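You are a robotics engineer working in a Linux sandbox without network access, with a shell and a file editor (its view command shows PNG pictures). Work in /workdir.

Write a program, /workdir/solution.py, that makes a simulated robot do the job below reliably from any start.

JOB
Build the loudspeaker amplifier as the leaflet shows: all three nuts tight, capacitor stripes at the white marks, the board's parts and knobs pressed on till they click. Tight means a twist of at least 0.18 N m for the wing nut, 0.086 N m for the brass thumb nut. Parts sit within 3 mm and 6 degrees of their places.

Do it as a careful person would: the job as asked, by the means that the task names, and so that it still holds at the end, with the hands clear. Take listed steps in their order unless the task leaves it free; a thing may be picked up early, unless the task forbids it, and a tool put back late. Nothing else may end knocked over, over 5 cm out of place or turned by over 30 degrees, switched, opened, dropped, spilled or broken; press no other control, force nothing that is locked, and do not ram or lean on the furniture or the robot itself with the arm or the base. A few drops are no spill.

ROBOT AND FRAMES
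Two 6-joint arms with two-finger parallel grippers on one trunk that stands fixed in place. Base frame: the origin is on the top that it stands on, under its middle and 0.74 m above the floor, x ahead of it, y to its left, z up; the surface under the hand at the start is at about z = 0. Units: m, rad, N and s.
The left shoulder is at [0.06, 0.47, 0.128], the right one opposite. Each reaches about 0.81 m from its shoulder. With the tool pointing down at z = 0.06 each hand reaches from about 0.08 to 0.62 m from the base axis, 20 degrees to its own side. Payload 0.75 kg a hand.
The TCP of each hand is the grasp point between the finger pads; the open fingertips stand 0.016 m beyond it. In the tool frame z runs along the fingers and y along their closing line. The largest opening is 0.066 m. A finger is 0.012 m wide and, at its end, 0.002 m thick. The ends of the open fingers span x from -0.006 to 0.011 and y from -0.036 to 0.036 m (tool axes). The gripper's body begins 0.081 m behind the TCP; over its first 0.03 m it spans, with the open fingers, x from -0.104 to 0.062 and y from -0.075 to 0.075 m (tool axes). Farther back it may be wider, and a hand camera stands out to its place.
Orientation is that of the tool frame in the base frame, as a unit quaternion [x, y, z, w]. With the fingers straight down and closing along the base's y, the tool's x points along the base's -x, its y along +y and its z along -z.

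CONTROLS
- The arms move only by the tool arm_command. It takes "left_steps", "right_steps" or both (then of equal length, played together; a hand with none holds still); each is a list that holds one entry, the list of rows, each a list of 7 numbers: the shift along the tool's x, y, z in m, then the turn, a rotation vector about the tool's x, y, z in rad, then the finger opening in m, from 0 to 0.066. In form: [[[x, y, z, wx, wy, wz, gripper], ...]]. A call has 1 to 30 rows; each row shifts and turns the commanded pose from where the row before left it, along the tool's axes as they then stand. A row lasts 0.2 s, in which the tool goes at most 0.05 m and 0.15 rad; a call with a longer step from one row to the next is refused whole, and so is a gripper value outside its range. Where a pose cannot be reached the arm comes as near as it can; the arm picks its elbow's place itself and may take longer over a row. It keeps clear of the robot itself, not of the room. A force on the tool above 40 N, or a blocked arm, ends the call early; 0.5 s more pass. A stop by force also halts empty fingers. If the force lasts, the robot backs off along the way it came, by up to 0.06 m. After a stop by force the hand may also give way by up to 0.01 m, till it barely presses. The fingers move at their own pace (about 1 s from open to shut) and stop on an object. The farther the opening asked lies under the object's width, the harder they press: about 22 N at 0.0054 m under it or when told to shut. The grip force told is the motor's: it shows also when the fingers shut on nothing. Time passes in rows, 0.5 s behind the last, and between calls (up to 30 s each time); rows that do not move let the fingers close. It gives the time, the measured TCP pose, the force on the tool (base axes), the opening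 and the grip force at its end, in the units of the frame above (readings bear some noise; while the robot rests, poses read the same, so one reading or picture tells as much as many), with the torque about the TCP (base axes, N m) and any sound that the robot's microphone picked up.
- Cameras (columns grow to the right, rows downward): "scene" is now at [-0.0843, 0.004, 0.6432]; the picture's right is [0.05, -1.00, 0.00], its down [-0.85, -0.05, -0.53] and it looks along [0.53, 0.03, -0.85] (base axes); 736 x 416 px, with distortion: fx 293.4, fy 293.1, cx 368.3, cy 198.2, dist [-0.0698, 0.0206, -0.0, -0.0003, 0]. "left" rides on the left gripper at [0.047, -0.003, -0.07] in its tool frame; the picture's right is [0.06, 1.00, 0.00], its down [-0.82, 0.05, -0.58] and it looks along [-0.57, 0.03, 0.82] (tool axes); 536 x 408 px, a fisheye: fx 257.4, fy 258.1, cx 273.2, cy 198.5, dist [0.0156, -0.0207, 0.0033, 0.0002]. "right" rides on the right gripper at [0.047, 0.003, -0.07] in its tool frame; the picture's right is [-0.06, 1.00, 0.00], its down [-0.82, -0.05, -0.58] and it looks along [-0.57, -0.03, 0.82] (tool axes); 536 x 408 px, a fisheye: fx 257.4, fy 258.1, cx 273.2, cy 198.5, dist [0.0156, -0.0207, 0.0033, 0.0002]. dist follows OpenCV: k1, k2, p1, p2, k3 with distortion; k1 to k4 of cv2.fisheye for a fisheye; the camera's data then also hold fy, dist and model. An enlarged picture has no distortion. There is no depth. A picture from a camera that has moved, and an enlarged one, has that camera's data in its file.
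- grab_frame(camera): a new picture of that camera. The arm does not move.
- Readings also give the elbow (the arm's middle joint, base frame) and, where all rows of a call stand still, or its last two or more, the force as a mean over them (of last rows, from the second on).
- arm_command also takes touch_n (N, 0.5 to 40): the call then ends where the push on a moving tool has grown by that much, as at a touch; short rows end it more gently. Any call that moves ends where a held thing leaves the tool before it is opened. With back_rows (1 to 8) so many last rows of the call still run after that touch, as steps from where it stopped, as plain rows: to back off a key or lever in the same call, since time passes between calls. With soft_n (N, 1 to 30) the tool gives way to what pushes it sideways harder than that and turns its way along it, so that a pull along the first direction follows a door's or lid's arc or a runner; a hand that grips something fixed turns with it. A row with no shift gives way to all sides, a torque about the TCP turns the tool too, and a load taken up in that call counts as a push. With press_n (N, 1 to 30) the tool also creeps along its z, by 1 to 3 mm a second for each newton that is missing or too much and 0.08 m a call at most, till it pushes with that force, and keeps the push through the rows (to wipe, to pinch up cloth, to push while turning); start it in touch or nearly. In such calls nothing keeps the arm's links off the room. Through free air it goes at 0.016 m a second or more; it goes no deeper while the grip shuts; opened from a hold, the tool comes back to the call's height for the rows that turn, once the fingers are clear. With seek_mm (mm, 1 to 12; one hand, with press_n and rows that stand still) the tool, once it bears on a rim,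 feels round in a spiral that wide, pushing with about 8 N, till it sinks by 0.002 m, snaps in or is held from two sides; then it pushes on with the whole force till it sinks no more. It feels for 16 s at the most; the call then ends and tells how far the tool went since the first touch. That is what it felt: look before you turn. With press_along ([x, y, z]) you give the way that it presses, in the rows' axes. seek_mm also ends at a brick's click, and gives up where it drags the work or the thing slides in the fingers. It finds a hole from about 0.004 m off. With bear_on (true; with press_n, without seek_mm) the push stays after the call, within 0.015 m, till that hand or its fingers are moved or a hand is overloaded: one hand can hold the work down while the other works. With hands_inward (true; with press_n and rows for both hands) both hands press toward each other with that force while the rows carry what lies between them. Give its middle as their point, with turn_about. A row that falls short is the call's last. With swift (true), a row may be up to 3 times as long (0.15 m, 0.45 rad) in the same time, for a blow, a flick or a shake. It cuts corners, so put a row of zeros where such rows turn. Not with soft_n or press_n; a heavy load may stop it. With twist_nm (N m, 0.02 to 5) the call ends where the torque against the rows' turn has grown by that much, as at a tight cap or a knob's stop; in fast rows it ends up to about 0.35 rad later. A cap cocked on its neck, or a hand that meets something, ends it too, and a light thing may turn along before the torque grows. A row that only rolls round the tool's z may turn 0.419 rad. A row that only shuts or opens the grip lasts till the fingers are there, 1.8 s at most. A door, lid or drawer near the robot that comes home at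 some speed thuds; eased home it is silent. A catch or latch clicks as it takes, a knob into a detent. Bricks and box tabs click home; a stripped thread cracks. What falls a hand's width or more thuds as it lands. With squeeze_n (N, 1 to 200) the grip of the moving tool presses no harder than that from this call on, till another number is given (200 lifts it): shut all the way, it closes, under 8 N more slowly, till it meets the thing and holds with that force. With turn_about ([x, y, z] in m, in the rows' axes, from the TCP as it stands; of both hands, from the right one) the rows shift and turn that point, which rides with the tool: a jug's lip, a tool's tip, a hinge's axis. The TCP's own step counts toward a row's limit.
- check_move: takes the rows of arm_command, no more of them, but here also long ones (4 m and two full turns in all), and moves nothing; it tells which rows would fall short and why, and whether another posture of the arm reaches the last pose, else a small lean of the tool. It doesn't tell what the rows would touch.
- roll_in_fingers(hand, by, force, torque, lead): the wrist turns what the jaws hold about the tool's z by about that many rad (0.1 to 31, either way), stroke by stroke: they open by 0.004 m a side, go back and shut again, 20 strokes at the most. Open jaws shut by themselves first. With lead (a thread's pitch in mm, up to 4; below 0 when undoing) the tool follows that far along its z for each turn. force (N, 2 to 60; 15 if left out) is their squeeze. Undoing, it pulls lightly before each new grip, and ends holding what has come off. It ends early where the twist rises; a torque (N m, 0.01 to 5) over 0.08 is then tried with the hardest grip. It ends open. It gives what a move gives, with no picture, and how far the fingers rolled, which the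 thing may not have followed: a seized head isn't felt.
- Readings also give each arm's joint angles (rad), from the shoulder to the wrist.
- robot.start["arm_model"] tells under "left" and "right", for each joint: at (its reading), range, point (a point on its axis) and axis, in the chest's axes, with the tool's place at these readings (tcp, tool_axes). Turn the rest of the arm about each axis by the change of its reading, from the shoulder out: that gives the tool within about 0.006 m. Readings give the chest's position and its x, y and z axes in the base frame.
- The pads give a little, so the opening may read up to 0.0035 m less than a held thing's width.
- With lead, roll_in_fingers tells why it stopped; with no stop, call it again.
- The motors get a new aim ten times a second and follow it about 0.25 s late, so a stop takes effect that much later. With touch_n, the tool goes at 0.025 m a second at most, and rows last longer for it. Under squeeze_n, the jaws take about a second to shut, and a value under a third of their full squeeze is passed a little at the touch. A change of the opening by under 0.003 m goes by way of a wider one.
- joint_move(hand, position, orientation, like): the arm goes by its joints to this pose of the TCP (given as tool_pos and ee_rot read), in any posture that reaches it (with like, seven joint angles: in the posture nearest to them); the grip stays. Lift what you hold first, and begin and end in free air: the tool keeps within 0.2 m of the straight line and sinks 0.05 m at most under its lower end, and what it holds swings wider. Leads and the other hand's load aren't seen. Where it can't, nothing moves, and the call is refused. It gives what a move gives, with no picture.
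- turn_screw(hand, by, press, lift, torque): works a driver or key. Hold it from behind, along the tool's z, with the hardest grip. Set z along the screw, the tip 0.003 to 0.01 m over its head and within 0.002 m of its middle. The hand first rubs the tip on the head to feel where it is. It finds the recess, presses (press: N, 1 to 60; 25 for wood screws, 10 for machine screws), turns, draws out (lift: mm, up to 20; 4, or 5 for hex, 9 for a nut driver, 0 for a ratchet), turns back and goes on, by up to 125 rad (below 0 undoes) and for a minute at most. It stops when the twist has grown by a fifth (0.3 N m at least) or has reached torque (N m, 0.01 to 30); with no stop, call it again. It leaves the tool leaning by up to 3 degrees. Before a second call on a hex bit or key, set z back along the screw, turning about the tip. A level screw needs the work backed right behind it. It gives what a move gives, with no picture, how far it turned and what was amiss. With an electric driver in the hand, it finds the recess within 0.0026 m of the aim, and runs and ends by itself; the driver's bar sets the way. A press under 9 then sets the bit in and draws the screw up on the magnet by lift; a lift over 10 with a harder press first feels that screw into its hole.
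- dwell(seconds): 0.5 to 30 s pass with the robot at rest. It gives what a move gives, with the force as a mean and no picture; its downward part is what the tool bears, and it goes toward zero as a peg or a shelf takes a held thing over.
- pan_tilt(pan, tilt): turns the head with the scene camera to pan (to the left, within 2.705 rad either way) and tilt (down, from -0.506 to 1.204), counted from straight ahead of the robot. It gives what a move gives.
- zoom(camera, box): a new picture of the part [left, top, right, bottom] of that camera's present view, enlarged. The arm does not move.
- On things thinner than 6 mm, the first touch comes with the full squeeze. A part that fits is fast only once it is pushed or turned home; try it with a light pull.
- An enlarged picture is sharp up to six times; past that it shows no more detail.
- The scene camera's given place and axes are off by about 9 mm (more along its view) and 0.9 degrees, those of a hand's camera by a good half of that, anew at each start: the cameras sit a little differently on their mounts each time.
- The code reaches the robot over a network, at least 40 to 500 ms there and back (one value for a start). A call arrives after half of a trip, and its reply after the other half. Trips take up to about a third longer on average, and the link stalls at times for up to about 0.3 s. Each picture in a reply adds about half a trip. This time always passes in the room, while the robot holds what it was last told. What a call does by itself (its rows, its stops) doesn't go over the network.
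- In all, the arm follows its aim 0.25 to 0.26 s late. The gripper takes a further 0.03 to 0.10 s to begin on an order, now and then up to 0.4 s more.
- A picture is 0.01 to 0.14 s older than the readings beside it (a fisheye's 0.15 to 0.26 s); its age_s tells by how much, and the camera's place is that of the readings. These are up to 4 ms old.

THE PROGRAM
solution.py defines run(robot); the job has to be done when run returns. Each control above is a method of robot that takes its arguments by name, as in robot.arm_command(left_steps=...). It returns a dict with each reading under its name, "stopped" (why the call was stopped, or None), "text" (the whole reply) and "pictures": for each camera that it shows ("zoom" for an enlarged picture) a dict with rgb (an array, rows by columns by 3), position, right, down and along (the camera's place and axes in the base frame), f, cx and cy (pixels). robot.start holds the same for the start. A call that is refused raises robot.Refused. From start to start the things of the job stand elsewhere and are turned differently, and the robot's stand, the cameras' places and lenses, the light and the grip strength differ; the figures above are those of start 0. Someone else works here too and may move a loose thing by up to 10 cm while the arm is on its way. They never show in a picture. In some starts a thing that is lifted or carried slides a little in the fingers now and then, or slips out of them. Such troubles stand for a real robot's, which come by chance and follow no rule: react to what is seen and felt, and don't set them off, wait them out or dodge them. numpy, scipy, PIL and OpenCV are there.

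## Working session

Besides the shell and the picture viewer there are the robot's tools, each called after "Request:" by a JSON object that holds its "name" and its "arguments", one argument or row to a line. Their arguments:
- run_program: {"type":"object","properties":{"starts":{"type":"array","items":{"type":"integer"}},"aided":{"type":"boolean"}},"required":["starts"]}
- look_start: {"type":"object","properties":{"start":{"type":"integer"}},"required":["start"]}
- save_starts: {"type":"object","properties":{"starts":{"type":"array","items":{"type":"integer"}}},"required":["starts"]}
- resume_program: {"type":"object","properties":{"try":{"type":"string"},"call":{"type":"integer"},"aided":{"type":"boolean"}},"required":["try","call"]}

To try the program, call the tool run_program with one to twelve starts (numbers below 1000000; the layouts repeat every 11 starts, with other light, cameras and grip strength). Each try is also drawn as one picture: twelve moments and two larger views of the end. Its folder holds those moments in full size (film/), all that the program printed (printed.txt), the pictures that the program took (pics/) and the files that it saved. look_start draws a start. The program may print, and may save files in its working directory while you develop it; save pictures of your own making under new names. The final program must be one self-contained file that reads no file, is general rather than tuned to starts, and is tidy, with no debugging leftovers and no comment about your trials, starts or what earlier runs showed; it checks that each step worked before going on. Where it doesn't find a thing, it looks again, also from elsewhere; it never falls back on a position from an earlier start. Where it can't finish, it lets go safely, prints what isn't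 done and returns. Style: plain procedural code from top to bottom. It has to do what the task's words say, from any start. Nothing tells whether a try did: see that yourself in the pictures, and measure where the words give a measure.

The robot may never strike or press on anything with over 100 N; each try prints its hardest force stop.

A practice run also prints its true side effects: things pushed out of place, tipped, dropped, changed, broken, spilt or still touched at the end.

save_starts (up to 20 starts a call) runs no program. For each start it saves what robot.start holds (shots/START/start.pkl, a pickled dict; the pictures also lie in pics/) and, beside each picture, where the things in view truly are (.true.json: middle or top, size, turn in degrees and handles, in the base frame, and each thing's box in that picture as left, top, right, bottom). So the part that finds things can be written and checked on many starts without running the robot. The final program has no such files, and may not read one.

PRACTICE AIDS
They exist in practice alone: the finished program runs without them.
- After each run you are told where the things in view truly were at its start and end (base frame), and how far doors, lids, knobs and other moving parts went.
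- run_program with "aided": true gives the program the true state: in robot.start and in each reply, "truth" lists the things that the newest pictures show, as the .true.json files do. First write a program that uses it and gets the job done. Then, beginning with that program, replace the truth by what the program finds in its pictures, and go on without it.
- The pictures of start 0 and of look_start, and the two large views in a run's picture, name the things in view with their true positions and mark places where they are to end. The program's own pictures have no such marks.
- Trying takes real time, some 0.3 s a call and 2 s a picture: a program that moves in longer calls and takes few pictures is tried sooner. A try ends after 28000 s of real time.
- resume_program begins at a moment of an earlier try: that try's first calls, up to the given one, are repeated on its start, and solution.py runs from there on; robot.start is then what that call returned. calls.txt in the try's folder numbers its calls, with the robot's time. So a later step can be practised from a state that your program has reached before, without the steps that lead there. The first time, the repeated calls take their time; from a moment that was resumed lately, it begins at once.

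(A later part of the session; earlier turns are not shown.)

Request:
{"name": "run_program", "arguments": {
  "starts": [143,154,135,136,137,138,139,140,141,142,144,145],
  "aided": true
}}

```text
start 143: the program ran to its end; ended at 2355 s after 1242 calls; force stops 0; side effects: none; picture: runs/024_start143/film.png
truly, at the start (base frame, m): amplifier chassis middle [0.375, -0.003, 0.028], turned -1.0 degrees; rubber pad middle [0.374, 0.428, 0.022], turned -67.0 degrees; ring transformer middle [0.454, 0.132, 0.015], turned 179.0 degrees; clamp disc middle [0.412, 0.34, 0.022], turned -67.0 degrees; green amplifier board middle [0.224, 0.225, 0.024], turned -133.0 degrees; white spacer middle [0.391, 0.108, 0.006], turned -73.0 degrees; white spacer middle [0.367, -0.101, 0.006], turned 85.0 degrees; white spacer middle [0.398, -0.182, 0.02], turned -150.0 degrees; white spacer middle [0.53, -0.193, 0.006], turned 69.0 degrees; wing nut middle [0.275, -0.247, 0.023], turned -90.0 degrees; brass thumb nut middle [0.278, -0.121, 0.021], turned -94.0 degrees; blue filter capacitor middle [0.465, -0.152, 0.011], turned 89.0 degrees; brass thumb nut middle [0.275, -0.195, 0.021], turned -90.0 degrees; blue filter capacitor middle [0.493, -0.21, 0.018], turned -150.0 degrees; black heat sink middle [0.163, -0.329, 0.007], turned -100.0 degrees; red tone card middle [0.365, -0.156, 0.025], turned -90.0 degrees
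truly, at the end (base frame, m): amplifier chassis middle [0.37, -0.009, 0.028], turned -1.0 degrees; rubber pad middle [0.28, -0.009, 0.009], turned -127.0 degrees; ring transformer middle [0.281, -0.009, 0.026], turned 147.0 degrees; clamp disc middle [0.281, -0.008, 0.042], turned -132.0 degrees; green amplifier board middle [0.42, -0.01, 0.031], turned 0.0 degrees; white spacer middle [0.354, 0.036, 0.014], turned -88.0 degrees; white spacer middle [0.354, -0.055, 0.014], turned 70.0 degrees; white spacer middle [0.487, 0.035, 0.014], turned -35.0 degrees; white spacer middle [0.485, -0.057, 0.014], turned 13.0 degrees; wing nut middle [0.28, -0.008, 0.052], turned -34.0 degrees; brass thumb nut middle [0.487, 0.035, 0.029], turned -21.0 degrees; blue filter capacitor middle [0.377, 0.02, 0.035], turned 0.0 degrees; brass thumb nut middle [0.353, -0.055, 0.029], turned -19.0 degrees; blue filter capacitor middle [0.376, -0.009, 0.035], turned 0.0 degrees; black heat sink middle [0.433, 0.032, 0.035], turned 179.0 degrees; red tone card middle [0.464, -0.005, 0.042], turned 179.0 degrees
The amplifier is built.

start 154: the program ran to its end; ended at 2402 s after 1271 calls; force stops 0; side effects: none; picture: runs/024_start154/film.png
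truly, at the start (base frame, m): amplifier chassis middle [0.375, -0.003, 0.028], turned -1.0 degrees; rubber pad middle [0.374, 0.429, 0.022], turned -67.0 degrees; ring transformer middle [0.454, 0.132, 0.015], turned 179.0 degrees; clamp disc middle [0.412, 0.34, 0.022], turned -67.0 degrees; green amplifier board middle [0.224, 0.225, 0.024], turned -133.0 degrees; white spacer middle [0.391, 0.108, 0.006], turned -73.0 degrees; white spacer middle [0.367, -0.101, 0.006], turned 85.0 degrees; white spacer middle [0.398, -0.182, 0.02], turned -150.0 degrees; white spacer middle [0.53, -0.193, 0.006], turned 69.0 degrees; wing nut middle [0.275, -0.247, 0.023], turned -90.0 degrees; brass thumb nut middle [0.278, -0.121, 0.021], turned -94.0 degrees; blue filter capacitor middle [0.465, -0.152, 0.011], turned 89.0 degrees; brass thumb nut middle [0.275, -0.195, 0.021], turned -90.0 degrees; blue filter capacitor middle [0.493, -0.21, 0.018], turned -150.0 degrees; black heat sink middle [0.163, -0.329, 0.007], turned -100.0 degrees; red tone card middle [0.365, -0.156, 0.025], turned -90.0 degrees
truly, at the end (base frame, m): amplifier chassis middle [0.37, 0.003, 0.028], turned -2.0 degrees; rubber pad middle [0.28, 0.007, 0.009], turned -116.0 degrees; ring transformer middle [0.28, 0.007, 0.026], turned 160.0 degrees; clamp disc middle [0.281, 0.006, 0.042], turned -107.0 degrees; green amplifier board middle [0.421, 0.001, 0.031], turned -2.0 degrees; white spacer middle [0.357, 0.049, 0.014], turned -88.0 degrees; white spacer middle [0.485, -0.047, 0.014], turned -113.0 degrees; white spacer middle [0.353, -0.042, 0.014], turned -122.0 degrees; wing nut middle [0.28, 0.006, 0.052], turned 2.0 degrees; brass thumb nut middle [0.488, 0.045, 0.029], turned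 -13.0 degrees; blue filter capacitor middle [0.378, 0.033, 0.035], turned -2.0 degrees; brass thumb nut middle [0.353, -0.042, 0.029], turned 129.0 degrees; blue filter capacitor middle [0.377, 0.004, 0.035], turned -2.0 degrees; black heat sink middle [0.163, -0.329, 0.007], turned -100.0 degrees; red tone card middle [0.465, 0.005, 0.043], turned 178.0 degrees; orange blade fuse middle [0.388, -0.032, 0.035], turned 178.0 degrees
Not done: sink

start 135: the program ran to its end; ended at 2329 s after 1258 calls; force stops 0; side effects: none; picture: runs/024_start135/film.png
truly, at the start (base frame, m): amplifier chassis middle [0.305, 0.057, 0.028], turned -85.0 degrees; rubber pad middle [0.443, 0.358, 0.022], turned -90.0 degrees; ring transformer middle [0.585, 0.399, 0.015], turned 93.0 degrees; clamp disc middle [0.443, 0.262, 0.022], turned -90.0 degrees; green amplifier board middle [0.226, 0.304, 0.03], turned -107.0 degrees; white spacer middle [0.469, 0.025, 0.006], turned -175.0 degrees; white spacer middle [0.421, -0.031, 0.006], turned -16.0 degrees; white spacer middle [0.181, -0.047, 0.006], turned 84.0 degrees; wing nut middle [0.18, -0.274, 0.009], turned -180.0 degrees; brass thumb nut middle [0.093, -0.046, 0.007], turned -11.0 degrees; blue filter capacitor middle [0.41, -0.143, 0.026], turned -90.0 degrees; brass thumb nut middle [0.275, -0.184, 0.021], turned -22.0 degrees; blue filter capacitor middle [0.41, -0.195, 0.026], turned -90.0 degrees; black heat sink middle [0.123, -0.144, 0.007], turned 105.0 degrees; red tone card middle [0.365, -0.156, 0.025], turned -90.0 degrees; orange blade fuse middle [0.164, -0.206, 0.003], turned 165.0 degrees
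truly, at the end (base frame, m): amplifier chassis middle [0.298, 0.06, 0.028], turned -87.0 degrees; rubber pad middle [0.292, 0.151, 0.009], turned -131.0 degrees; ring transformer middle [0.292, 0.15, 0.026], turned 35.0 degrees; clamp disc middle [0.293, 0.15, 0.042], turned -135.0 degrees; green amplifier board middle [0.302, 0.01, 0.031], turned -87.0 degrees; white spacer middle [0.344, 0.079, 0.014], turned 173.0 degrees; white spacer middle [0.259, -0.059, 0.014], turned -53.0 degrees; white spacer middle [0.351, -0.054, 0.014], turned 74.0 degrees; wing nut middle [0.293, 0.15, 0.052], turned 39.0 degrees; brass thumb nut middle [0.251, 0.073, 0.029], turned 57.0 degrees; blue filter capacitor middle [0.329, 0.056, 0.035], turned -87.0 degrees; brass thumb nut middle [0.351, -0.053, 0.029], turned -162.0 degrees; blue filter capacitor middle [0.3, 0.055, 0.036], turned -87.0 degrees; black heat sink middle [0.344, 0.001, 0.035], turned 93.0 degrees; red tone card middle [0.31, -0.033, 0.042], turned -86.0 degrees; orange blade fuse middle [0.266, 0.041, 0.034], turned 93.0 degrees
The amplifier is built.

start 136: the program ran to its end; ended at 1976 s after 1059 calls; force stops 0; side effects: none; picture: runs/024_start136/film.png
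truly, at the start (base frame, m): amplifier chassis middle [0.291, 0.113, 0.028], turned -3.0 degrees; rubber pad middle [0.389, 0.364, 0.022], turned -88.0 degrees; ring transformer middle [0.321, 0.313, 0.023], turned -88.0 degrees; clamp disc middle [0.393, 0.268, 0.022], turned -88.0 degrees; green amplifier board middle [0.106, 0.276, 0.021], turned 4.0 degrees; white spacer middle [0.529, -0.141, 0.006], turned 31.0 degrees; white spacer middle [0.328, -0.273, 0.006], turned 37.0 degrees; white spacer middle [0.073, 0.078, 0.006], turned 83.0 degrees; white spacer middle [0.204, -0.007, 0.006], turned -67.0 degrees; wing nut middle [0.303, -0.205, 0.023], turned 117.0 degrees; brass thumb nut middle [0.231, -0.095, 0.021], turned -81.0 degrees; blue filter capacitor middle [0.475, -0.012, 0.018], turned -6.0 degrees; brass thumb nut middle [0.285, -0.165, 0.021], turned -23.0 degrees; blue filter capacitor middle [0.469, -0.09, 0.018], turned 163.0 degrees; black heat sink middle [0.116, -0.069, 0.007], turned 68.0 degrees; red tone card middle [0.365, -0.106, 0.025], turned -90.0 degrees
truly, at the end (base frame, m): amplifier chassis middle [0.289, 0.117, 0.028], turned -3.0 degrees; rubber pad middle [0.199, 0.12, 0.009], turned -135.0 degrees; ring transformer middle [0.199, 0.122, 0.026], turned -114.0 degrees; clamp disc middle [0.199, 0.121, 0.042], turned -153.0 degrees; green amplifier board middle [0.339, 0.115, 0.031], turned -3.0 degrees; white spacer middle [0.404, 0.065, 0.014], turned 70.0 degrees; white spacer middle [0.271, 0.072, 0.014], turned 64.0 degrees; white spacer middle [0.276, 0.163, 0.014], turned -45.0 degrees; wing nut middle [0.199, 0.121, 0.052], turned -163.0 degrees; brass thumb nut middle [0.407, 0.158, 0.029], turned -64.0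 degrees; blue filter capacitor middle [0.295, 0.118, 0.035], turned -3.0 degrees; brass thumb nut middle [0.271, 0.072, 0.029], turned 48.0 degrees; blue filter capacitor middle [0.297, 0.147, 0.036], turned -3.0 degrees; black heat sink middle [0.353, 0.156, 0.035], turned 177.0 degrees; red tone card middle [0.383, 0.119, 0.043], turned 177.0 degrees; orange blade fuse middle [0.306, 0.083, 0.035], turned -3.0 degrees
The amplifier is built.

start 137: the program ran to its end; ended at 3258 s after 1854 calls; force stops 0; side effects: none; picture: runs/024_start137/film.png
truly, at the start (base frame, m): amplifier chassis middle [0.289, 0.029, 0.028], turned 176.0 degrees; rubber pad middle [0.443, 0.356, 0.022], turned -90.0 degrees; ring transformer middle [0.562, 0.359, 0.015], turned -58.0 degrees; clamp disc middle [0.443, 0.26, 0.022], turned -90.0 degrees; green amplifier board middle [0.198, 0.218, 0.022], turned 53.0 degrees; white spacer middle [0.341, -0.191, 0.02], turned 120.0 degrees; white spacer middle [0.128, -0.299, 0.006], turned 126.0 degrees; white spacer middle [0.032, -0.102, 0.006], turned -148.0 degrees; white spacer middle [0.411, -0.193, 0.02], turned -44.0 degrees; wing nut middle [0.251, -0.286, 0.009], turned 64.0 degrees; brass thumb nut middle [0.265, -0.134, 0.021], turned -92.0 degrees; blue filter capacitor middle [0.4, -0.139, 0.026], turned -92.0 degrees; brass thumb nut middle [0.263, -0.186, 0.021], turned -92.0 degrees; blue filter capacitor middle [0.488, -0.058, 0.018], turned -70.0 degrees; black heat sink middle [0.416, -0.3, 0.007], turned 166.0 degrees; red tone card middle [0.354, -0.151, 0.025], turned -92.0 degrees
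truly, at the end (base frame, m): amplifier chassis middle [0.288, 0.029, 0.028], turned 179.0 degrees; rubber pad middle [0.377, 0.027, 0.01], turned -122.0 degrees; ring transformer middle [0.377, 0.027, 0.026], turned 172.0 degrees; clamp disc middle [0.378, 0.026, 0.043], turned -95.0 degrees; green amplifier board middle [0.238, 0.031, 0.031], turned 178.0 degrees; white spacer middle [0.171, -0.014, 0.014], turned 150.0 degrees; white spacer middle [0.302, -0.018, 0.014], turned -16.0 degrees; wing nut middle [0.241, -0.282, 0.009], turned 59.0 degrees; brass thumb nut middle [0.305, 0.075, 0.029], turned -106.0 degrees; blue filter capacitor middle [0.281, -0.001, 0.035], turned 178.0 degrees; brass thumb nut middle [0.171, -0.014, 0.029], turned 15.0 degrees; blue filter capacitor middle [0.282, 0.028, 0.035], turned 178.0 degrees; black heat sink middle [0.225, -0.011, 0.035], turned 179.0 degrees; red tone card middle [0.09, 0.001, 0.003], turned -6.0 degrees; orange blade fuse middle [0.487, -0.098, 0.003], turned 87.0 degrees; red knob middle [0.31, -0.135, 0.022], turned -92.0 degrees
Not done: wing nut, card, fuse, red knob, black knob

start 138: the program ran to its end; ended at 1893 s after 1066 calls; force stops 0; side effects: none; picture: runs/024_start138/film.png
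truly, at the start (base frame, m): amplifier chassis middle [0.259, 0.022, 0.028], turned 3.0 degrees; rubber pad middle [0.416, 0.341, 0.022], turned -94.0 degrees; ring transformer middle [0.332, 0.361, 0.023], turned 167.0 degrees; clamp disc middle [0.409, 0.245, 0.022], turned -94.0 degrees; green amplifier board middle [0.199, 0.269, 0.029], turned 179.0 degrees; white spacer middle [0.145, 0.18, 0.006], turned 132.0 degrees; white spacer middle [0.19, -0.249, 0.006], turned -79.0 degrees; white spacer middle [0.127, -0.08, 0.006], turned -127.0 degrees; white spacer middle [0.16, -0.088, 0.006], turned -107.0 degrees; wing nut middle [0.249, -0.302, 0.009], turned -42.0 degrees; brass thumb nut middle [0.232, -0.125, 0.021], turned -172.0 degrees; blue filter capacitor middle [0.461, -0.119, 0.018], turned 13.0 degrees; brass thumb nut middle [0.275, -0.195, 0.021], turned -90.0 degrees; blue filter capacitor middle [0.486, -0.166, 0.018], turned -34.0 degrees; black heat sink middle [0.448, -0.03, 0.007], turned -141.0 degrees; red tone card middle [0.365, -0.156, 0.025], turned -90.0 degrees
truly, at the end (base frame, m): amplifier chassis middle [0.257, 0.022, 0.028], turned 4.0 degrees; rubber pad middle [0.168, 0.016, 0.009], turned -148.0 degrees; ring transformer middle [0.168, 0.016, 0.026], turned 122.0 degrees; clamp disc middle [0.168, 0.015, 0.042], turned -169.0 degrees; green amplifier board middle [0.308, 0.025, 0.031], turned 4.0 degrees; white spacer middle [0.371, 0.075, 0.014], turned -176.0 degrees; white spacer middle [0.377, -0.016, 0.014], turned -117.0 degrees; white spacer middle [0.244, -0.026, 0.014], turned -135.0 degrees; white spacer middle [0.238, 0.066, 0.014], turned -86.0 degrees; wing nut middle [0.168, 0.016, 0.052], turned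 -178.0 degrees; brass thumb nut middle [0.245, -0.025, 0.029], turned -67.0 degrees; blue filter capacitor middle [0.264, 0.023, 0.035], turned 4.0 degrees; brass thumb nut middle [0.37, 0.075, 0.029], turned -143.0 degrees; blue filter capacitor middle [0.262, 0.051, 0.036], turned 4.0 degrees; black heat sink middle [0.317, 0.067, 0.035], turned 4.0 degrees; red tone card middle [0.352, 0.034, 0.042], turned 4.0 degrees
The amplifier is built.

start 139: the program ran to its end; ended at 2145 s after 1208 calls; force stops 0; side effects: none; picture: runs/024_start139/film.png
truly, at the start (base frame, m): amplifier chassis middle [0.275, 0.055, 0.028], turned -90.0 degrees; rubber pad middle [0.357, 0.417, 0.022], turned -70.0 degrees; ring transformer middle [0.438, 0.08, 0.015], turned 155.0 degrees; clamp disc middle [0.39, 0.326, 0.022], turned -70.0 degrees; green amplifier board middle [0.198, 0.29, 0.029], turned -87.0 degrees; white spacer middle [0.321, -0.196, 0.02], turned 130.0 degrees; white spacer middle [0.475, -0.001, 0.006], turned -112.0 degrees; white spacer middle [0.549, -0.235, 0.006], turned -129.0 degrees; white spacer middle [0.475, -0.263, 0.006], turned 145.0 degrees; wing nut middle [0.243, -0.297, 0.009], turned 77.0 degrees; brass thumb nut middle [0.125, -0.071, 0.007], turned -115.0 degrees; blue filter capacitor middle [0.432, -0.082, 0.011], turned -3.0 degrees; brass thumb nut middle [0.241, -0.187, 0.021], turned 163.0 degrees; blue filter capacitor middle [0.462, -0.194, 0.011], turned 89.0 degrees; black heat sink middle [0.085, -0.17, 0.007], turned -3.0 degrees; red tone card middle [0.365, -0.156, 0.025], turned -90.0 degrees
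truly, at the end (base frame, m): amplifier chassis middle [0.27, 0.057, 0.028], turned -91.0 degrees; rubber pad middle [0.272, 0.147, 0.009], turned -114.0 degrees; ring transformer middle [0.271, 0.147, 0.026], turned 135.0 degrees; clamp disc middle [0.272, 0.146, 0.042], turned -82.0 degrees; green amplifier board middle [0.269, 0.006, 0.031], turned -91.0 degrees; white spacer middle [0.222, -0.059, 0.014], turned 130.0 degrees; white spacer middle [0.313, -0.06, 0.014], turned 175.0 degrees; wing nut middle [0.271, 0.147, 0.052], turned -159.0 degrees; brass thumb nut middle [0.224, 0.074, 0.029], turned -27.0 degrees; blue filter capacitor middle [0.271, 0.051, 0.035], turned -91.0 degrees; brass thumb nut middle [0.314, -0.06, 0.029], turned -125.0 degrees; blue filter capacitor middle [0.3, 0.05, 0.035], turned -91.0 degrees; black heat sink middle [0.311, -0.006, 0.035], turned 89.0 degrees; red tone card middle [0.275, -0.037, 0.044], turned -92.0 degrees; orange blade fuse middle [0.236, 0.04, 0.035], turned -91.0 degrees; red knob middle [0.231, 0.008, 0.039], turned -15.0 degrees
The amplifier is built.

start 140: the program ran to its end; ended at 2600 s after 1360 calls; force stops 0; side effects: none; picture: runs/024_start140/film.png
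truly, at the start (base frame, m): amplifier chassis middle [0.28, 0.08, 0.028], turned 178.0 degrees; rubber pad middle [0.44, 0.335, 0.022], turned -92.0 degrees; ring transformer middle [0.409, 0.48, 0.015], turned 148.0 degrees; clamp disc middle [0.437, 0.239, 0.022], turned -92.0 degrees; green amplifier board middle [0.161, 0.309, 0.021], turned 52.0 degrees; white spacer middle [0.396, -0.141, 0.02], turned -76.0 degrees; white spacer middle [0.326, -0.233, 0.02], turned 19.0 degrees; white spacer middle [0.207, -0.306, 0.006], turned -156.0 degrees; white spacer middle [0.064, -0.244, 0.006], turned 103.0 degrees; wing nut middle [0.275, -0.247, 0.023], turned -90.0 degrees; brass thumb nut middle [0.228, -0.169, 0.021], turned 85.0 degrees; blue filter capacitor middle [0.458, -0.054, 0.018], turned 13.0 degrees; brass thumb nut middle [0.275, -0.195, 0.021], turned -90.0 degrees; blue filter capacitor middle [0.474, -0.195, 0.011], turned 91.0 degrees; black heat sink middle [0.117, -0.198, 0.007], turned -116.0 degrees; red tone card middle [0.365, -0.156, 0.025], turned -90.0 degrees
truly, at the end (base frame, m): amplifier chassis middle [0.278, 0.076, 0.028], turned -177.0 degrees; rubber pad middle [0.368, 0.08, 0.009], turned -119.0 degrees; ring transformer middle [0.368, 0.08, 0.026], turned 137.0 degrees; clamp disc middle [0.368, 0.082, 0.042], turned -132.0 degrees; green amplifier board middle [0.228, 0.074, 0.031], turned -177.0 degrees; white spacer middle [0.159, 0.115, 0.014], turned 3.0 degrees; white spacer middle [0.164, 0.024, 0.014], turned 54.0 degrees; white spacer middle [0.291, 0.123, 0.014], turned 153.0 degrees; white spacer middle [0.297, 0.031, 0.014], turned 65.0 degrees; wing nut middle [0.367, 0.081, 0.052], turned 26.0 degrees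; brass thumb nut middle [0.164, 0.023, 0.029], turned -154.0 degrees; blue filter capacitor middle [0.273, 0.046, 0.034], turned -177.0 degrees; brass thumb nut middle [0.291, 0.123, 0.029], turned -46.0 degrees; blue filter capacitor middle [0.272, 0.075, 0.034], turned -177.0 degrees; black heat sink middle [0.218, 0.031, 0.035], turned -177.0 degrees; red tone card middle [0.184, 0.065, 0.042], turned -177.0 degrees
The amplifier is built.

start 141: the program ran to its end; ended at 1996 s after 1144 calls; force stops 0; side effects: none; picture: runs/024_start141/film.png
truly, at the start (base frame, m): amplifier chassis middle [0.288, 0.147, 0.028], turned -91.0 degrees; rubber pad middle [0.416, 0.519, 0.022], turned -82.0 degrees; ring transformer middle [0.608, 0.489, 0.015], turned -31.0 degrees; clamp disc middle [0.429, 0.424, 0.022], turned -82.0 degrees; green amplifier board middle [0.251, 0.449, 0.029], turned -82.0 degrees; white spacer middle [0.119, -0.17, 0.006], turned 27.0 degrees; white spacer middle [0.215, -0.036, 0.02], turned 89.0 degrees; white spacer middle [0.058, 0.066, 0.006], turned 73.0 degrees; white spacer middle [0.188, 0.187, 0.006], turned 55.0 degrees; wing nut middle [0.236, -0.243, 0.009], turned -150.0 degrees; brass thumb nut middle [0.234, -0.07, 0.021], turned -47.0 degrees; blue filter capacitor middle [0.41, -0.043, 0.026], turned -90.0 degrees; brass thumb nut middle [0.165, -0.099, 0.007], turned 66.0 degrees; blue filter capacitor middle [0.41, -0.095, 0.026], turned -90.0 degrees; black heat sink middle [0.446, 0.21, 0.007], turned -158.0 degrees; red tone card middle [0.365, -0.056, 0.025], turned -90.0 degrees
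truly, at the end (base frame, m): amplifier chassis middle [0.281, 0.15, 0.028], turned -92.0 degrees; rubber pad middle [0.284, 0.24, 0.009], turned -144.0 degrees; ring transformer middle [0.284, 0.24, 0.026], turned -79.0 degrees; clamp disc middle [0.284, 0.24, 0.042], turned -148.0 degrees; green amplifier board middle [0.28, 0.1, 0.031], turned -92.0 degrees; white spacer middle [0.232, 0.036, 0.014], turned -49.0 degrees; white spacer middle [0.323, 0.033, 0.014], turned 87.0 degrees; wing nut middle [0.285, 0.24, 0.052], turned 46.0 degrees; brass thumb nut middle [0.323, 0.032, 0.029], turned -61.0 degrees; blue filter capacitor middle [0.282, 0.144, 0.034], turned -92.0 degrees; brass thumb nut middle [0.236, 0.168, 0.029], turned -44.0 degrees; blue filter capacitor middle [0.312, 0.143, 0.035], turned -92.0 degrees; black heat sink middle [0.322, 0.086, 0.035], turned -92.0 degrees; red tone card middle [0.285, 0.055, 0.044], turned 87.0 degrees; orange blade fuse middle [0.247, 0.132, 0.035], turned 88.0 degrees; red knob middle [0.323, -0.093, 0.023], turned -137.0 degrees
Not done: red knob

start 142: the program ran to its end; ended at 1830 s after 1080 calls; force stops 0; side effects: none; picture: runs/024_start142/film.png
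truly, at the start (base frame, m): amplifier chassis middle [0.298, 0.057, 0.028], turned -74.0 degrees; rubber pad middle [0.429, 0.387, 0.022], turned -88.0 degrees; ring transformer middle [0.561, 0.357, 0.015], turned 85.0 degrees; clamp disc middle [0.432, 0.291, 0.022], turned -88.0 degrees; green amplifier board middle [0.234, 0.313, 0.029], turned 13.0 degrees; white spacer middle [0.469, 0.066, 0.006], turned 12.0 degrees; white spacer middle [0.3, -0.31, 0.006], turned 63.0 degrees; white spacer middle [0.478, -0.087, 0.006], turned -156.0 degrees; white spacer middle [0.5, -0.27, 0.006], turned 140.0 degrees; wing nut middle [0.19, -0.297, 0.009], turned 127.0 degrees; brass thumb nut middle [0.08, -0.01, 0.007], turned -119.0 degrees; blue filter capacitor middle [0.41, -0.143, 0.026], turned -90.0 degrees; brass thumb nut middle [0.212, -0.164, 0.021], turned -61.0 degrees; blue filter capacitor middle [0.41, -0.195, 0.026], turned -90.0 degrees; black heat sink middle [0.144, -0.063, 0.007], turned -6.0 degrees; red tone card middle [0.365, -0.156, 0.025], turned -90.0 degrees
truly, at the end (base frame, m): amplifier chassis middle [0.293, 0.06, 0.028], turned -75.0 degrees; rubber pad middle [0.27, 0.148, 0.009], turned -135.0 degrees; ring transformer middle [0.27, 0.148, 0.026], turned -49.0 degrees; clamp disc middle [0.27, 0.147, 0.042], turned -121.0 degrees; green amplifier board middle [0.306, 0.012, 0.031], turned -75.0 degrees; white spacer middle [0.334, 0.087, 0.014], turned 13.0 degrees; white spacer middle [0.367, -0.04, 0.014], turned 82.0 degrees; wing nut middle [0.27, 0.148, 0.052], turned -146.0 degrees; brass thumb nut middle [0.244, 0.064, 0.029], turned -142.0 degrees; blue filter capacitor middle [0.296, 0.055, 0.035], turned -75.0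 degrees; brass thumb nut middle [0.366, -0.04, 0.029], turned -1.0 degrees; blue filter capacitor middle [0.324, 0.062, 0.035], turned -75.0 degrees; black heat sink middle [0.35, 0.011, 0.035], turned 105.0 degrees; red tone card middle [0.323, -0.029, 0.043], turned 105.0 degrees; orange blade fuse middle [0.265, 0.035, 0.035], turned -75.0 degrees; red knob middle [0.269, 0.004, 0.039], turned -60.0 degrees
The amplifier is built.

start 144: the program ran to its end; ended at 1910 s after 1161 calls; force stops 0; side effects: none; picture: runs/024_start144/film.png
truly, at the start (base frame, m): amplifier chassis middle [0.202, 0.058, 0.028], turned -90.0 degrees; rubber pad middle [0.442, 0.38, 0.022], turned -102.0 degrees; ring transformer middle [0.343, 0.262, 0.023], turned -5.0 degrees; clamp disc middle [0.422, 0.286, 0.022], turned -102.0 degrees; green amplifier board middle [0.263, 0.37, 0.029], turned -102.0 degrees; white spacer middle [0.14, -0.149, 0.006], turned 107.0 degrees; white spacer middle [0.149, -0.179, 0.006], turned 82.0 degrees; white spacer middle [0.401, -0.352, 0.006], turned 174.0 degrees; white spacer middle [0.374, 0.051, 0.006], turned -20.0 degrees; wing nut middle [0.25, -0.236, 0.023], turned -67.0 degrees; brass thumb nut middle [0.085, 0.0, 0.007], turned 147.0 degrees; blue filter capacitor middle [0.368, -0.037, 0.018], turned 150.0 degrees; brass thumb nut middle [0.292, -0.19, 0.021], turned -92.0 degrees; blue filter capacitor middle [0.427, -0.194, 0.026], turned -92.0 degrees; black heat sink middle [0.071, -0.24, 0.007], turned 126.0 degrees; red tone card middle [0.383, -0.153, 0.025], turned -92.0 degrees
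truly, at the end (base frame, m): amplifier chassis middle [0.197, 0.059, 0.028], turned -92.0 degrees; rubber pad middle [0.201, 0.148, 0.01], turned -170.0 degrees; ring transformer middle [0.201, 0.148, 0.026], turned -40.0 degrees; clamp disc middle [0.201, 0.148, 0.043], turned -166.0 degrees; green amplifier board middle [0.196, 0.008, 0.031], turned -92.0 degrees; white spacer middle [0.238, -0.059, 0.014], turned 102.0 degrees; white spacer middle [0.244, 0.073, 0.014], turned 67.0 degrees; white spacer middle [0.147, -0.056, 0.014], turned -122.0 degrees; white spacer middle [0.152, 0.077, 0.014], turned -49.0 degrees; wing nut middle [0.227, 0.116, 0.015], turned -138.0 degrees; brass thumb nut middle [0.152, 0.076, 0.029], turned 9.0 degrees; blue filter capacitor middle [0.199, 0.052, 0.034], turned -92.0 degrees; brass thumb nut middle [0.239, -0.059, 0.029], turned 11.0 degrees; blue filter capacitor middle [0.228, 0.052, 0.035], turned -92.0 degrees; black heat sink middle [0.237, -0.006, 0.035], turned -92.0 degrees; red tone card middle [0.2, -0.036, 0.042], turned 88.0 degrees
The amplifier is built.

start 145: the program ran to its end; ended at 2284 s after 1126 calls; force stops 0; side effects: none; picture: runs/024_start145/film.png
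truly, at the start (base frame, m): amplifier chassis middle [0.301, -0.002, 0.028], turned 1.0 degrees; rubber pad middle [0.336, 0.305, 0.022], turned -101.0 degrees; ring transformer middle [0.552, 0.369, 0.015], turned 33.0 degrees; clamp disc middle [0.319, 0.21, 0.022], turned -101.0 degrees; green amplifier board middle [0.034, 0.245, 0.021], turned 42.0 degrees; white spacer middle [0.476, 0.132, 0.006], turned 47.0 degrees; white spacer middle [0.188, -0.331, 0.006], turned 179.0 degrees; white spacer middle [0.428, -0.161, 0.006], turned -103.0 degrees; white spacer middle [0.158, -0.213, 0.006], turned -32.0 degrees; wing nut middle [0.263, -0.263, 0.023], turned 69.0 degrees; brass thumb nut middle [0.239, -0.129, 0.021], turned 30.0 degrees; blue filter capacitor middle [0.475, -0.065, 0.018], turned -94.0 degrees; brass thumb nut middle [0.258, -0.19, 0.021], turned -88.0 degrees; blue filter capacitor middle [0.466, -0.22, 0.018], turned -43.0 degrees; black heat sink middle [0.351, -0.329, 0.007], turned 72.0 degrees; red tone card middle [0.346, -0.147, 0.025], turned -88.0 degrees
truly, at the end (base frame, m): amplifier chassis middle [0.297, -0.007, 0.028], turned 1.0 degrees; rubber pad middle [0.207, -0.009, 0.009], turned -144.0 degrees; ring transformer middle [0.208, -0.009, 0.026], turned -40.0 degrees; clamp disc middle [0.207, -0.01, 0.042], turned -127.0 degrees; green amplifier board middle [0.347, -0.007, 0.031], turned 1.0 degrees; white spacer middle [0.28, 0.038, 0.014], turned 33.0 degrees; white spacer middle [0.414, -0.05, 0.014], turned -118.0 degrees; white spacer middle [0.412, 0.042, 0.014], turned 137.0 degrees; white spacer middle [0.282, -0.054, 0.014], turned -35.0 degrees; wing nut middle [0.207, -0.01, 0.052], turned 151.0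 degrees; brass thumb nut middle [0.412, 0.042, 0.029], turned 79.0 degrees; blue filter capacitor middle [0.303, 0.022, 0.035], turned 1.0 degrees; brass thumb nut middle [0.282, -0.054, 0.029], turned -15.0 degrees; blue filter capacitor middle [0.304, -0.007, 0.035], turned 1.0 degrees; black heat sink middle [0.358, 0.036, 0.035], turned -178.0 degrees; red tone card middle [0.391, 0.0, 0.043], turned 2.0 degrees
The amplifier is built.
```

```bash
cd /workdir && cat dev/n.sh && for s in 143 154 135 136 137 138 139 140 141 142 144 145; do echo "== $s $(tail -1 runs/024_start$s/notes.txt | cut -c1-40)"; grep -E "DROP|TROUBLE|GIVE UP|CRASH|OVERTIME|NOT FAST" runs/024_start$s/notes.txt | cut -c1-130; done
```

```text
#!/bin/bash
# dev/n.sh RUN FROM TO [exclude]: notes of a run between two calls, without the chatter
awk -v a=${2:-0} -v b=${3:-99999} '{n=substr($1,2)+0; if (n>=a && n<=b) print}' /workdir/runs/$1*/notes.txt | grep -v -E "\] (CHECKP|at grip|lower|route|truth${4:+|$4})" | sed -E 's/^\[([0-9]+) p[0-9]+ [0-9]+s [0-9]+m\]/\1/; s/  +/ /g; s/\[ /[/g' | cut -c1-${W:-150}
== 143 [1241 p296 2349s 96m] route right 2 7.9
[321 p72 660s 22m] DROP spacer carry [ 401.7  -179.34   85.85]
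[322 p72 662s 22m] TROUBLE spacer dropped for practice
[494 p124 952s 31m] DROP board carry [297.04 123.37 103.53]
[495 p124 953s 31m] TROUBLE board dropped for practice
[798 p172 1559s 58m] TROUBLE thumb nut the fingers slip off the thumb nut
[1084 p234 2122s 87m] DROP fuse lift [ 372.27 -317.03   45.77]
[1085 p234 2124s 87m] TROUBLE fuse dropped for practice
[1146 p261 2220s 91m] DROP red knob lift [ 320.26 -142.55   63.6 ]
[1147 p261 2222s 91m] TROUBLE red knob dropped for practice
== 154 [1269 p346 2394s 95m] route right 2 2
[144 p55 258s 9m] TROUBLE disc stopped in row 8 (left hand): the held thing left the tool; the commanded pose is now the measured 
[983 p197 1847s 74m] TROUBLE sink no hand gets at the sink
[1007 p217 1857s 75m] TROUBLE sink no hand gets at the sink
[1033 p239 1906s 77m] TROUBLE sink no hand gets at the sink
[1077 p269 2039s 81m] TROUBLE sink the sink is not where it was
[1120 p297 2158s 85m] TROUBLE sink no hand gets at the sink
[1120 p297 2158s 85m] GIVE UP sink
== 135 [1257 p319 2324s 103m] route right 2 4.2
[432 p106 770s 26m] TROUBLE thumb nut the thumb nut is not where it was
[652 p144 1269s 53m] DROP capacitor carry [ 407.55 -116.88   78.68]
[653 p144 1270s 53m] TROUBLE capacitor dropped for practice
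[1059 p261 2031s 93m] TROUBLE sink no hand gets at the sink
== 136 [1057 p228 1969s 76m] route right 2 2
[746 p143 1451s 57m] DROP sink lift [108.74 -73.41  47.92]
[747 p143 1453s 57m] TROUBLE sink dropped for practice
[839 p174 1606s 62m] DROP fuse carry [ 410.76 -155.21   76.92]
[840 p174 1607s 62m] TROUBLE fuse dropped for practice
== 137 [1853 p615 3251s 125m] route left 2 13
[116 p51 240s 8m] DROP transformer carry [533.31 212.27 145.85]
[117 p51 242s 8m] TROUBLE transformer dropped for practice
[204 p84 361s 12m] TROUBLE wing nut the fingers did not close on the wing nut as they should
[235 p105 388s 13m] TROUBLE wing nut the fingers did not close on the wing nut as they should
[266 p126 415s 14m] TROUBLE wing nut the fingers did not close on the wing nut as they should
[298 p147 456s 15m] TROUBLE wing nut the fingers did not close on the wing nut as they should
[329 p168 481s 16m] TROUBLE wing nut the fingers did not close on the wing nut as they should
[329 p168 481s 16m] GIVE UP wing nut
[1477 p404 2530s 112m] TROUBLE card no hand gets at the card
[1506 p427 2557s 112m] TROUBLE card the card is not where it was
[1550 p455 2626s 114m] TROUBLE card the card is not where it was
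[1657 p502 2899s 117m] TROUBLE card the card is not to be found
[1759 p549 3156s 123m] TROUBLE card the card is not to be found
[1759 p549 3156s 123m] GIVE UP card
[1788 p570 3180s 123m] TROUBLE fuse the fuse is not where it was
[1819 p591 3208s 124m] TROUBLE fuse the fuse is not where it was
[1853 p615 3251s 125m] OVERTIME
== 138 [1065 p224 1888s 81m] route right 2 6.4
[903 p174 1665s 72m] TROUBLE fuse the fuse is not where it was
== 139 [1207 p339 2141s 87m] route right 2 4.7
[116 p51 240s 8m] TROUBLE transformer stopped in row 8 (left hand): the held thing left the tool; the commanded pose is now the me
[176 p79 312s 11m] TROUBLE disc stopped in row 10 (left hand): the held thing left the tool; the commanded pose is now the measure
[201 p101 328s 11m] TROUBLE disc the disc is not where it was
[710 p182 1262s 50m] DROP thumb nut carry [ 266.95 -148.34   72.64]
[711 p182 1263s 50m] TROUBLE thumb nut dropped for practice
[905 p228 1695s 69m] DROP sink carry [ 333.81 -194.66   79.79]
[906 p228 1696s 69m] TROUBLE sink dropped for practice
[1075 p280 1953s 80m] DROP red knob carry [286.5  -36.78 113.39]
[1076 p280 1955s 80m] TROUBLE red knob dropped for practice
[1136 p309 2052s 84m] DROP black knob lift [ 322.23 -235.51   63.66]
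[1137 p309 2053s 84m] TROUBLE black knob dropped for practice
== 140 [1358 p382 2593s 103m] route left 2 6.4
[164 p62 330s 11m] DROP wing nut lift [ 283.09 -254.32   66.23]
[165 p62 332s 11m] TROUBLE wing nut dropped for practice
[551 p130 1057s 35m] DROP thumb nut lift [ 238.22 -173.63   64.01]
[552 p130 1058s 35m] TROUBLE thumb nut dropped for practice
[829 p178 1699s 68m] DROP capacitor lift [462.25 -62.8   63.92]
[830 p178 1700s 68m] TROUBLE capacitor dropped for practice
[891 p206 1813s 72m] DROP capacitor carry [ 506.37 -191.49   76.92]
[892 p206 1814s 72m] TROUBLE capacitor dropped for practice
[971 p238 1947s 77m] DROP sink lift [ 112.04 -200.47   43.67]
[972 p238 1949s 77m] TROUBLE sink dropped for practice
[1029 p267 2036s 81m] DROP card carry [ 371.46 -165.03   71.52]
[1030 p267 2037s 81m] TROUBLE card dropped for practice
[1107 p298 2166s 86m] DROP fuse lift [269.35 -59.33  46.32]
[1108 p298 2167s 86m] TROUBLE fuse dropped for practice
[1305 p356 2515s 101m] TROUBLE black knob the fingers do not get round the black knob
== 141 [1142 p337 1989s 80m] route right 4 2
[760 p152 1502s 59m] DROP card lift [384.46 -53.55  75.44]
[761 p152 1503s 60m] TROUBLE card dropped for practice
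[821 p180 1585s 64m] DROP fuse carry [436.61  77.91  58.26]
[822 p180 1586s 64m] TROUBLE fuse dropped for practice
[982 p226 1865s 74m] DROP red knob lift [326.54 -73.65  63.07]
[983 p226 1866s 74m] TROUBLE red knob dropped for practice
[1011 p247 1892s 75m] TROUBLE red knob the fingers do not get round the red knob
[1035 p267 1900s 76m] TROUBLE red knob no hand gets at the red knob
[1055 p287 1900s 76m] TROUBLE red knob no hand gets at the red knob
[1075 p307 1900s 77m] TROUBLE red knob no hand gets at the red knob
[1075 p307 1900s 77m] GIVE UP red knob
== 142 [1079 p275 1825s 77m] route right 2 3.8
[179 p63 302s 10m] DROP wing nut lift [ 211.88 -293.84   50.34]
[180 p63 304s 10m] TROUBLE wing nut dropped for practice
[468 p123 797s 26m] DROP board lift [247.7  318.99  70.56]
[469 p123 798s 26m] TROUBLE board dropped for practice
[835 p192 1493s 60m] DROP card carry [375.94 -98.82  88.73]
[836 p192 1494s 61m] TROUBLE card dropped for practice
[1009 p245 1749s 73m] DROP black knob carry [ 314.65 -125.98   87.26]
[1010 p245 1750s 73m] TROUBLE black knob dropped for practice
== 144 [1160 p419 1905s 84m] route right 2 2
[83 p44 177s 7m] DROP pad lift [433.76 364.81  65.74]
[84 p44 178s 7m] TROUBLE pad dropped for practice
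[242 p96 413s 14m] TROUBLE wing nut the fingers slip off the wing nut
[276 p118 446s 15m] TROUBLE wing nut the fingers slip off the wing nut
[310 p140 478s 16m] TROUBLE wing nut the fingers slip off the wing nut
[344 p162 510s 17m] TROUBLE wing nut the fingers slip off the wing nut
[378 p184 542s 18m] TROUBLE wing nut the fingers slip off the wing nut
[378 p184 542s 18m] GIVE UP wing nut
[410 p205 573s 19m] DROP spacer lift [ 386.19 -364.83   48.5 ]
[411 p205 575s 19m] TROUBLE spacer dropped for practice
[549 p252 771s 26m] DROP board carry [298.46 150.14 114.52]
[550 p252 773s 26m] TROUBLE board dropped for practice
[814 p302 1397s 60m] DROP capacitor lift [ 411.3  -205.39   71.27]
[815 p302 1398s 60m] TROUBLE capacitor dropped for practice
[924 p341 1563s 68m] DROP card lift [ 366.69 -167.32   73.24]
[925 p341 1564s 68m] TROUBLE card dropped for practice
[1059 p384 1767s 78m] DROP red knob carry [ 291.37 -100.64   91.7 ]
[1060 p384 1768s 78m] TROUBLE red knob dropped for practice
== 145 [1124 p267 2276s 91m] route right 2 3.5
[702 p133 1523s 61m] DROP capacitor carry [ 469.8  -227.4    85.74]
[703 p133 1524s 61m] TROUBLE capacitor dropped for practice
[831 p176 1763s 70m] DROP sink lift [ 363.86 -343.07   45.09]
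[832 p176 1764s 70m] TROUBLE sink dropped for practice
[918 p211 1906s 76m] DROP fuse carry [ 234.88 -151.28   61.92]
[919 p211 1907s 76m] TROUBLE fuse dropped for practice
```

```bash
cd /workdir; W=200 dev/n.sh 024_start154 975 1125 "regrip|tighten" | head -60
```

```text
975 offered [0.26 0.39 9.26 3.61 1.65 4.09]
976 sink 3.23 0.5
976 sunk [0.47 -0.16 3.23]
977 pressed 6 False [0.47 -0.16 2.73]
979 SOUND ['the left tool went since the first touch: [-0.0001, 0.0, -0.002]', 'heard: snap', 'stopped in row 3 (left hand): it sank and bears again, or is held from two sides; the commanded pose is n
979 pressed 6 True [0.23 -0.2 0.82]
983 no plan sink [0.15 -0.35 0.01] [0 0] [90 46] 16
983 TROUBLE sink no hand gets at the sink
1007 fixture chassis 0.874 [-0.14 0.1 -0.34 0.31 -0.17 3.93]
1007 fixture small tray 0.928 [0.09 0.03 0.26 -0.29 0.17 0.05]
1007 fixture large tray 0.748 [-0.03 0.07 -0.36 -0.88 -0.13 -0.03]
1007 find sink 6 [0.01, 0.02, 0.06, 0.5, 0.14, 0.09]
1007 found sink 1 [array([0.15, -0.35, 0.01])]
1007 TRUE [('black heat s', [0.163, -0.329, 0.007], [0.0, 0.014], -100.0, 90)]
1007 no plan sink [0.15 -0.35 0.01] [0 0] [90 46] 16
1007 TROUBLE sink no hand gets at the sink
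1027 fixture chassis 0.874 [-0. 0. -0.34 0.33 -0.18 0.01]
1027 fixture small tray 0.927 [0. -0. 0.25 -0.28 0.17 0. ]
1027 fixture large tray 0.748 [-0. 0. -0.37 -0.89 -0.14 0.01]
1027 find sink 6 [0.01, 0.02, 0.07, 0.32, 0.14, 0.09]
1027 found sink 1 []
1027 TRUE [('black heat s', [0.163, -0.329, 0.007], [0.0, 0.014], -100.0, 90)]
1030 find sink 10 [0.12, 0.04, 0.14, 0.31, 0.32, 0.26, 0.24, 0.15, 0.43, 0.34]
1033 find sink 8 [0.14, 0.47, 0.11, 0.45, 0.49, 0.45, 0.4, 0.8]
1033 no plan sink [0.12 -0.34 0.01] [0 0] [90 46] 16
1033 TROUBLE sink no hand gets at the sink
1054 fixture chassis 0.874 [-0. -0. -0.34 0.33 -0.19 -0.01]
1054 fixture small tray 0.928 [-0. -0. 0.25 -0.27 0.16 0.01]
1054 fixture large tray 0.748 [-0. -0. -0.36 -0.87 -0.13 -0.01]
1054 find sink 6 [0.01, 0.02, 0.07, 0.32, 0.14, 0.09]
1054 found sink 1 []
1054 TRUE [('black heat s', [0.163, -0.329, 0.007], [0.0, 0.014], -100.0, 90)]
1057 find sink 5 [0.07, 0.18, 0.35, 0.23, 0.17]
1059 find sink 3 [0.03, 0.11, 0.06]
1061 find sink 2 [0.06, 0.14]
1064 find sink 5 [0.06, 0.16, 0.15, 0.23, 0.18]
1066 find sink 4 [0.11, 0.02, 0.28, 0.29]
1069 find sink 4 [0.16, 0.06, 0.23, 0.1]
1071 find sink 7 [0.04, 0.29, 0.36, 0.18, 0.12, 0.29, 0.36]
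1073 find sink 9 [0.01, 0.51, 0.17, 0.33, 0.61, 0.44, 0.3, 0.44, 0.49]
1073 MOVE sink right 4.62 rest [0.28 -0.22 0.02] lean 120 w 0.036 None
1076 look sink 0.0364 0.978 [4.67 -6.43 -1.28 102.66 -7.1 -133.91]
1077 find sink 2 [0.01, 0.02, 0.01, 0.08]
1077 second look 0.0211 []
1077 TROUBLE sink the sink is not where it was
1101 fixture chassis 0.873 [-0. 0. -0.33 0.33 -0.18 0.02]
1101 fixture small tray 0.927 [0. 0. 0.26 -0.26 0.15 0. ]
1101 fixture large tray 0.748 [0. 0. -0.37 -0.86 -0.13 0.01]
1101 find sink 7 [0.01, 0.02, 0.07, 0.07, 0.32, 0.12, 0.09]
1101 found sink 1 []
1101 TRUE [('black heat s', [0.163, -0.329, 0.007], [0.0, 0.014], -100.0, 90)]
1104 find sink 0 []
1106 find sink 1 [0.05, 0.04]
1108 find sink 1 [0.11, 0.17]
1110 find sink 0 []
1112 find sink 3 [0.16, 0.03, 0.24, 0.21, 0.04]
1114 find sink 1 [0.01]
1117 find sink 2 [0.15, 0.0, 0.2, 0.19]
1120 find sink 5 [0.04, 0.49, 0.45, 0.39, 0.3, 0.43]
1120 no plan sink [0.43 -0.08 0.01] [0 0] [90 46] 16
```

```bash
cd /workdir && W=200 dev/n.sh 024_start143 960 1085 "regrip|tighten|sink [0-9]|in hand|fixture" | head -40; grep -E "found sink" runs/024_start143/notes.txt runs/024_start154/notes.txt | cut -c1-200
```

```text
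963 look capacitor 0.49 1 [0.13 -0.26 -0.13 7.04 -18.92 -1.06]
968 shut 20.6 22 [-0.39 -0.76 -0.72 -10.66 11.55 -4.51]
980 look capacitor 0.643 1 [0.49 -0.5 1.06 0.82 1.26 37.29]
980 MOVE capacitor left 0.00604 seat [0.37 0.02 0.02] lean 0 w 0.022 None
982 look capacitor 0.627 1 [0.06 0.7 -0.08 2.06 -2.79 -6.46]
987 shut 20.5 22 [0.68 0.4 -0.15 3.02 -7.87 4.1 ]
992 seat board 0.605 0.731 420 [-0.02 0.06 0.6 -0.66 0.9 1.28]
996 offered [-0.16 0.3 6.89 -0.37 -7.58 1.89]
997 sunk [-0.58 0.35 3.69]
998 pressed 6 False [-0.3 0.27 2.18]
1000 SOUND ['the left tool went since the first touch: [-0.0001, 0.0, -0.0017]', 'heard: snap', 'stopped in row 3 (left hand): it sank and bears again, or is held from two sides; the commanded pose is
1000 pressed 6 True [-0.44 0.34 0.36]
1004 MOVE sink right 3.15 rest [0.3 -0.21 0.02] lean 105 w 0.036 None
1007 look sink 0.646 1 [-0.04 0.82 -0.47 0.72 0.49 1.08]
1012 shut 34.8 36 [-0.5 -0.49 0.61 3.77 3.47 -3.44]
1020 sink -0.501 -3
1024 look sink 0.781 1 [0.26 0.15 -0.31 3.64 4.54 3.67]
1024 MOVE sink right 1.09 seat [0.43 0.03 0.02] lean 35 w 0.036 None
1026 look sink 0.613 1 [-0.14 0.43 -0.39 2.63 18.34 0.9 ]
1032 shut 34.9 36 [0.33 -0.57 -0.18 9.65 -2.77 -0.89]
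1037 seat board 0.365 0.575 275 [0.04 -0.27 0.76 -0.6 0.26 -0.45]
1041 offered [0.61 0.33 7.64 -0.73 3.78 0.2 ]
1042 sunk [-0.4 -1.29 2.68]
1043 SOUND ['heard: snap']
1043 pressed 6 False [-0.29 -1.25 1.7 ]
1047 MOVE card right 0.332 seat [0.46 -0. 0.03] lean 20 w 0.038 None
1049 look card 0.369 1 [1.29 0.03 0.3 -7.64 -31.33 2.84]
1050 find card 0 []
1050 second look 0.284 []
1055 shut 36.7 38 [-0.4 0.63 0.25 6.64 9.77 -2.36]
1060 seat board 0.35 0.542 335 [-0.02 -0.15 1.01 -0.06 0.52 -0.01]
1067 offered [0.27 0.32 6.45 2.12 -3.68 2.64]
1068 sunk [1.05 0.27 3.51]
1069 pressed 6 False [1.05 0.37 3.31]
1071 SOUND ['the right tool went since the first touch: [-0.0013, 0.0008, -0.0054]', 'heard: snap', 'stopped in row 3 (right hand): it sank and bears again, or is held from two sides; the commanded po
1071 pressed 6 True [-0.02 2.11 -1.7 ]
1075 MOVE fuse right 4.88 seat [0.39 -0.05 0.03] lean 35 w 0.0188 None
1078 look fuse 0.677 1 [-1.61 0.93 -0.44 3.9 -12.86 0.84]
1083 shut 17.9 18.8 [0.48 -1.88 -0.24 -2.42 -8.32 1.25]
1084 DROP fuse lift [372.27 -317.03 45.77]
runs/024_start143/notes.txt:[24 p21 9s 2m] found sink 1 [array([ 0.17, -0.34,  0.01])]
runs/024_start154/notes.txt:[24 p21 8s 2m] found sink 1 [array([ 0.15, -0.35,  0.01])]
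runs/024_start154/notes.txt:[1007 p217 1857s 75m] found sink 1 [array([ 0.15, -0.35,  0.01])]
runs/024_start154/notes.txt:[1027 p237 1857s 76m] found sink 1 []
runs/024_start154/notes.txt:[1054 p259 1923s 78m] found sink 1 []
runs/024_start154/notes.txt:[1101 p289 2062s 82m] found sink 1 []
runs/024_start154/notes.txt:[1141 p317 2173s 86m] found sink 1 []
```

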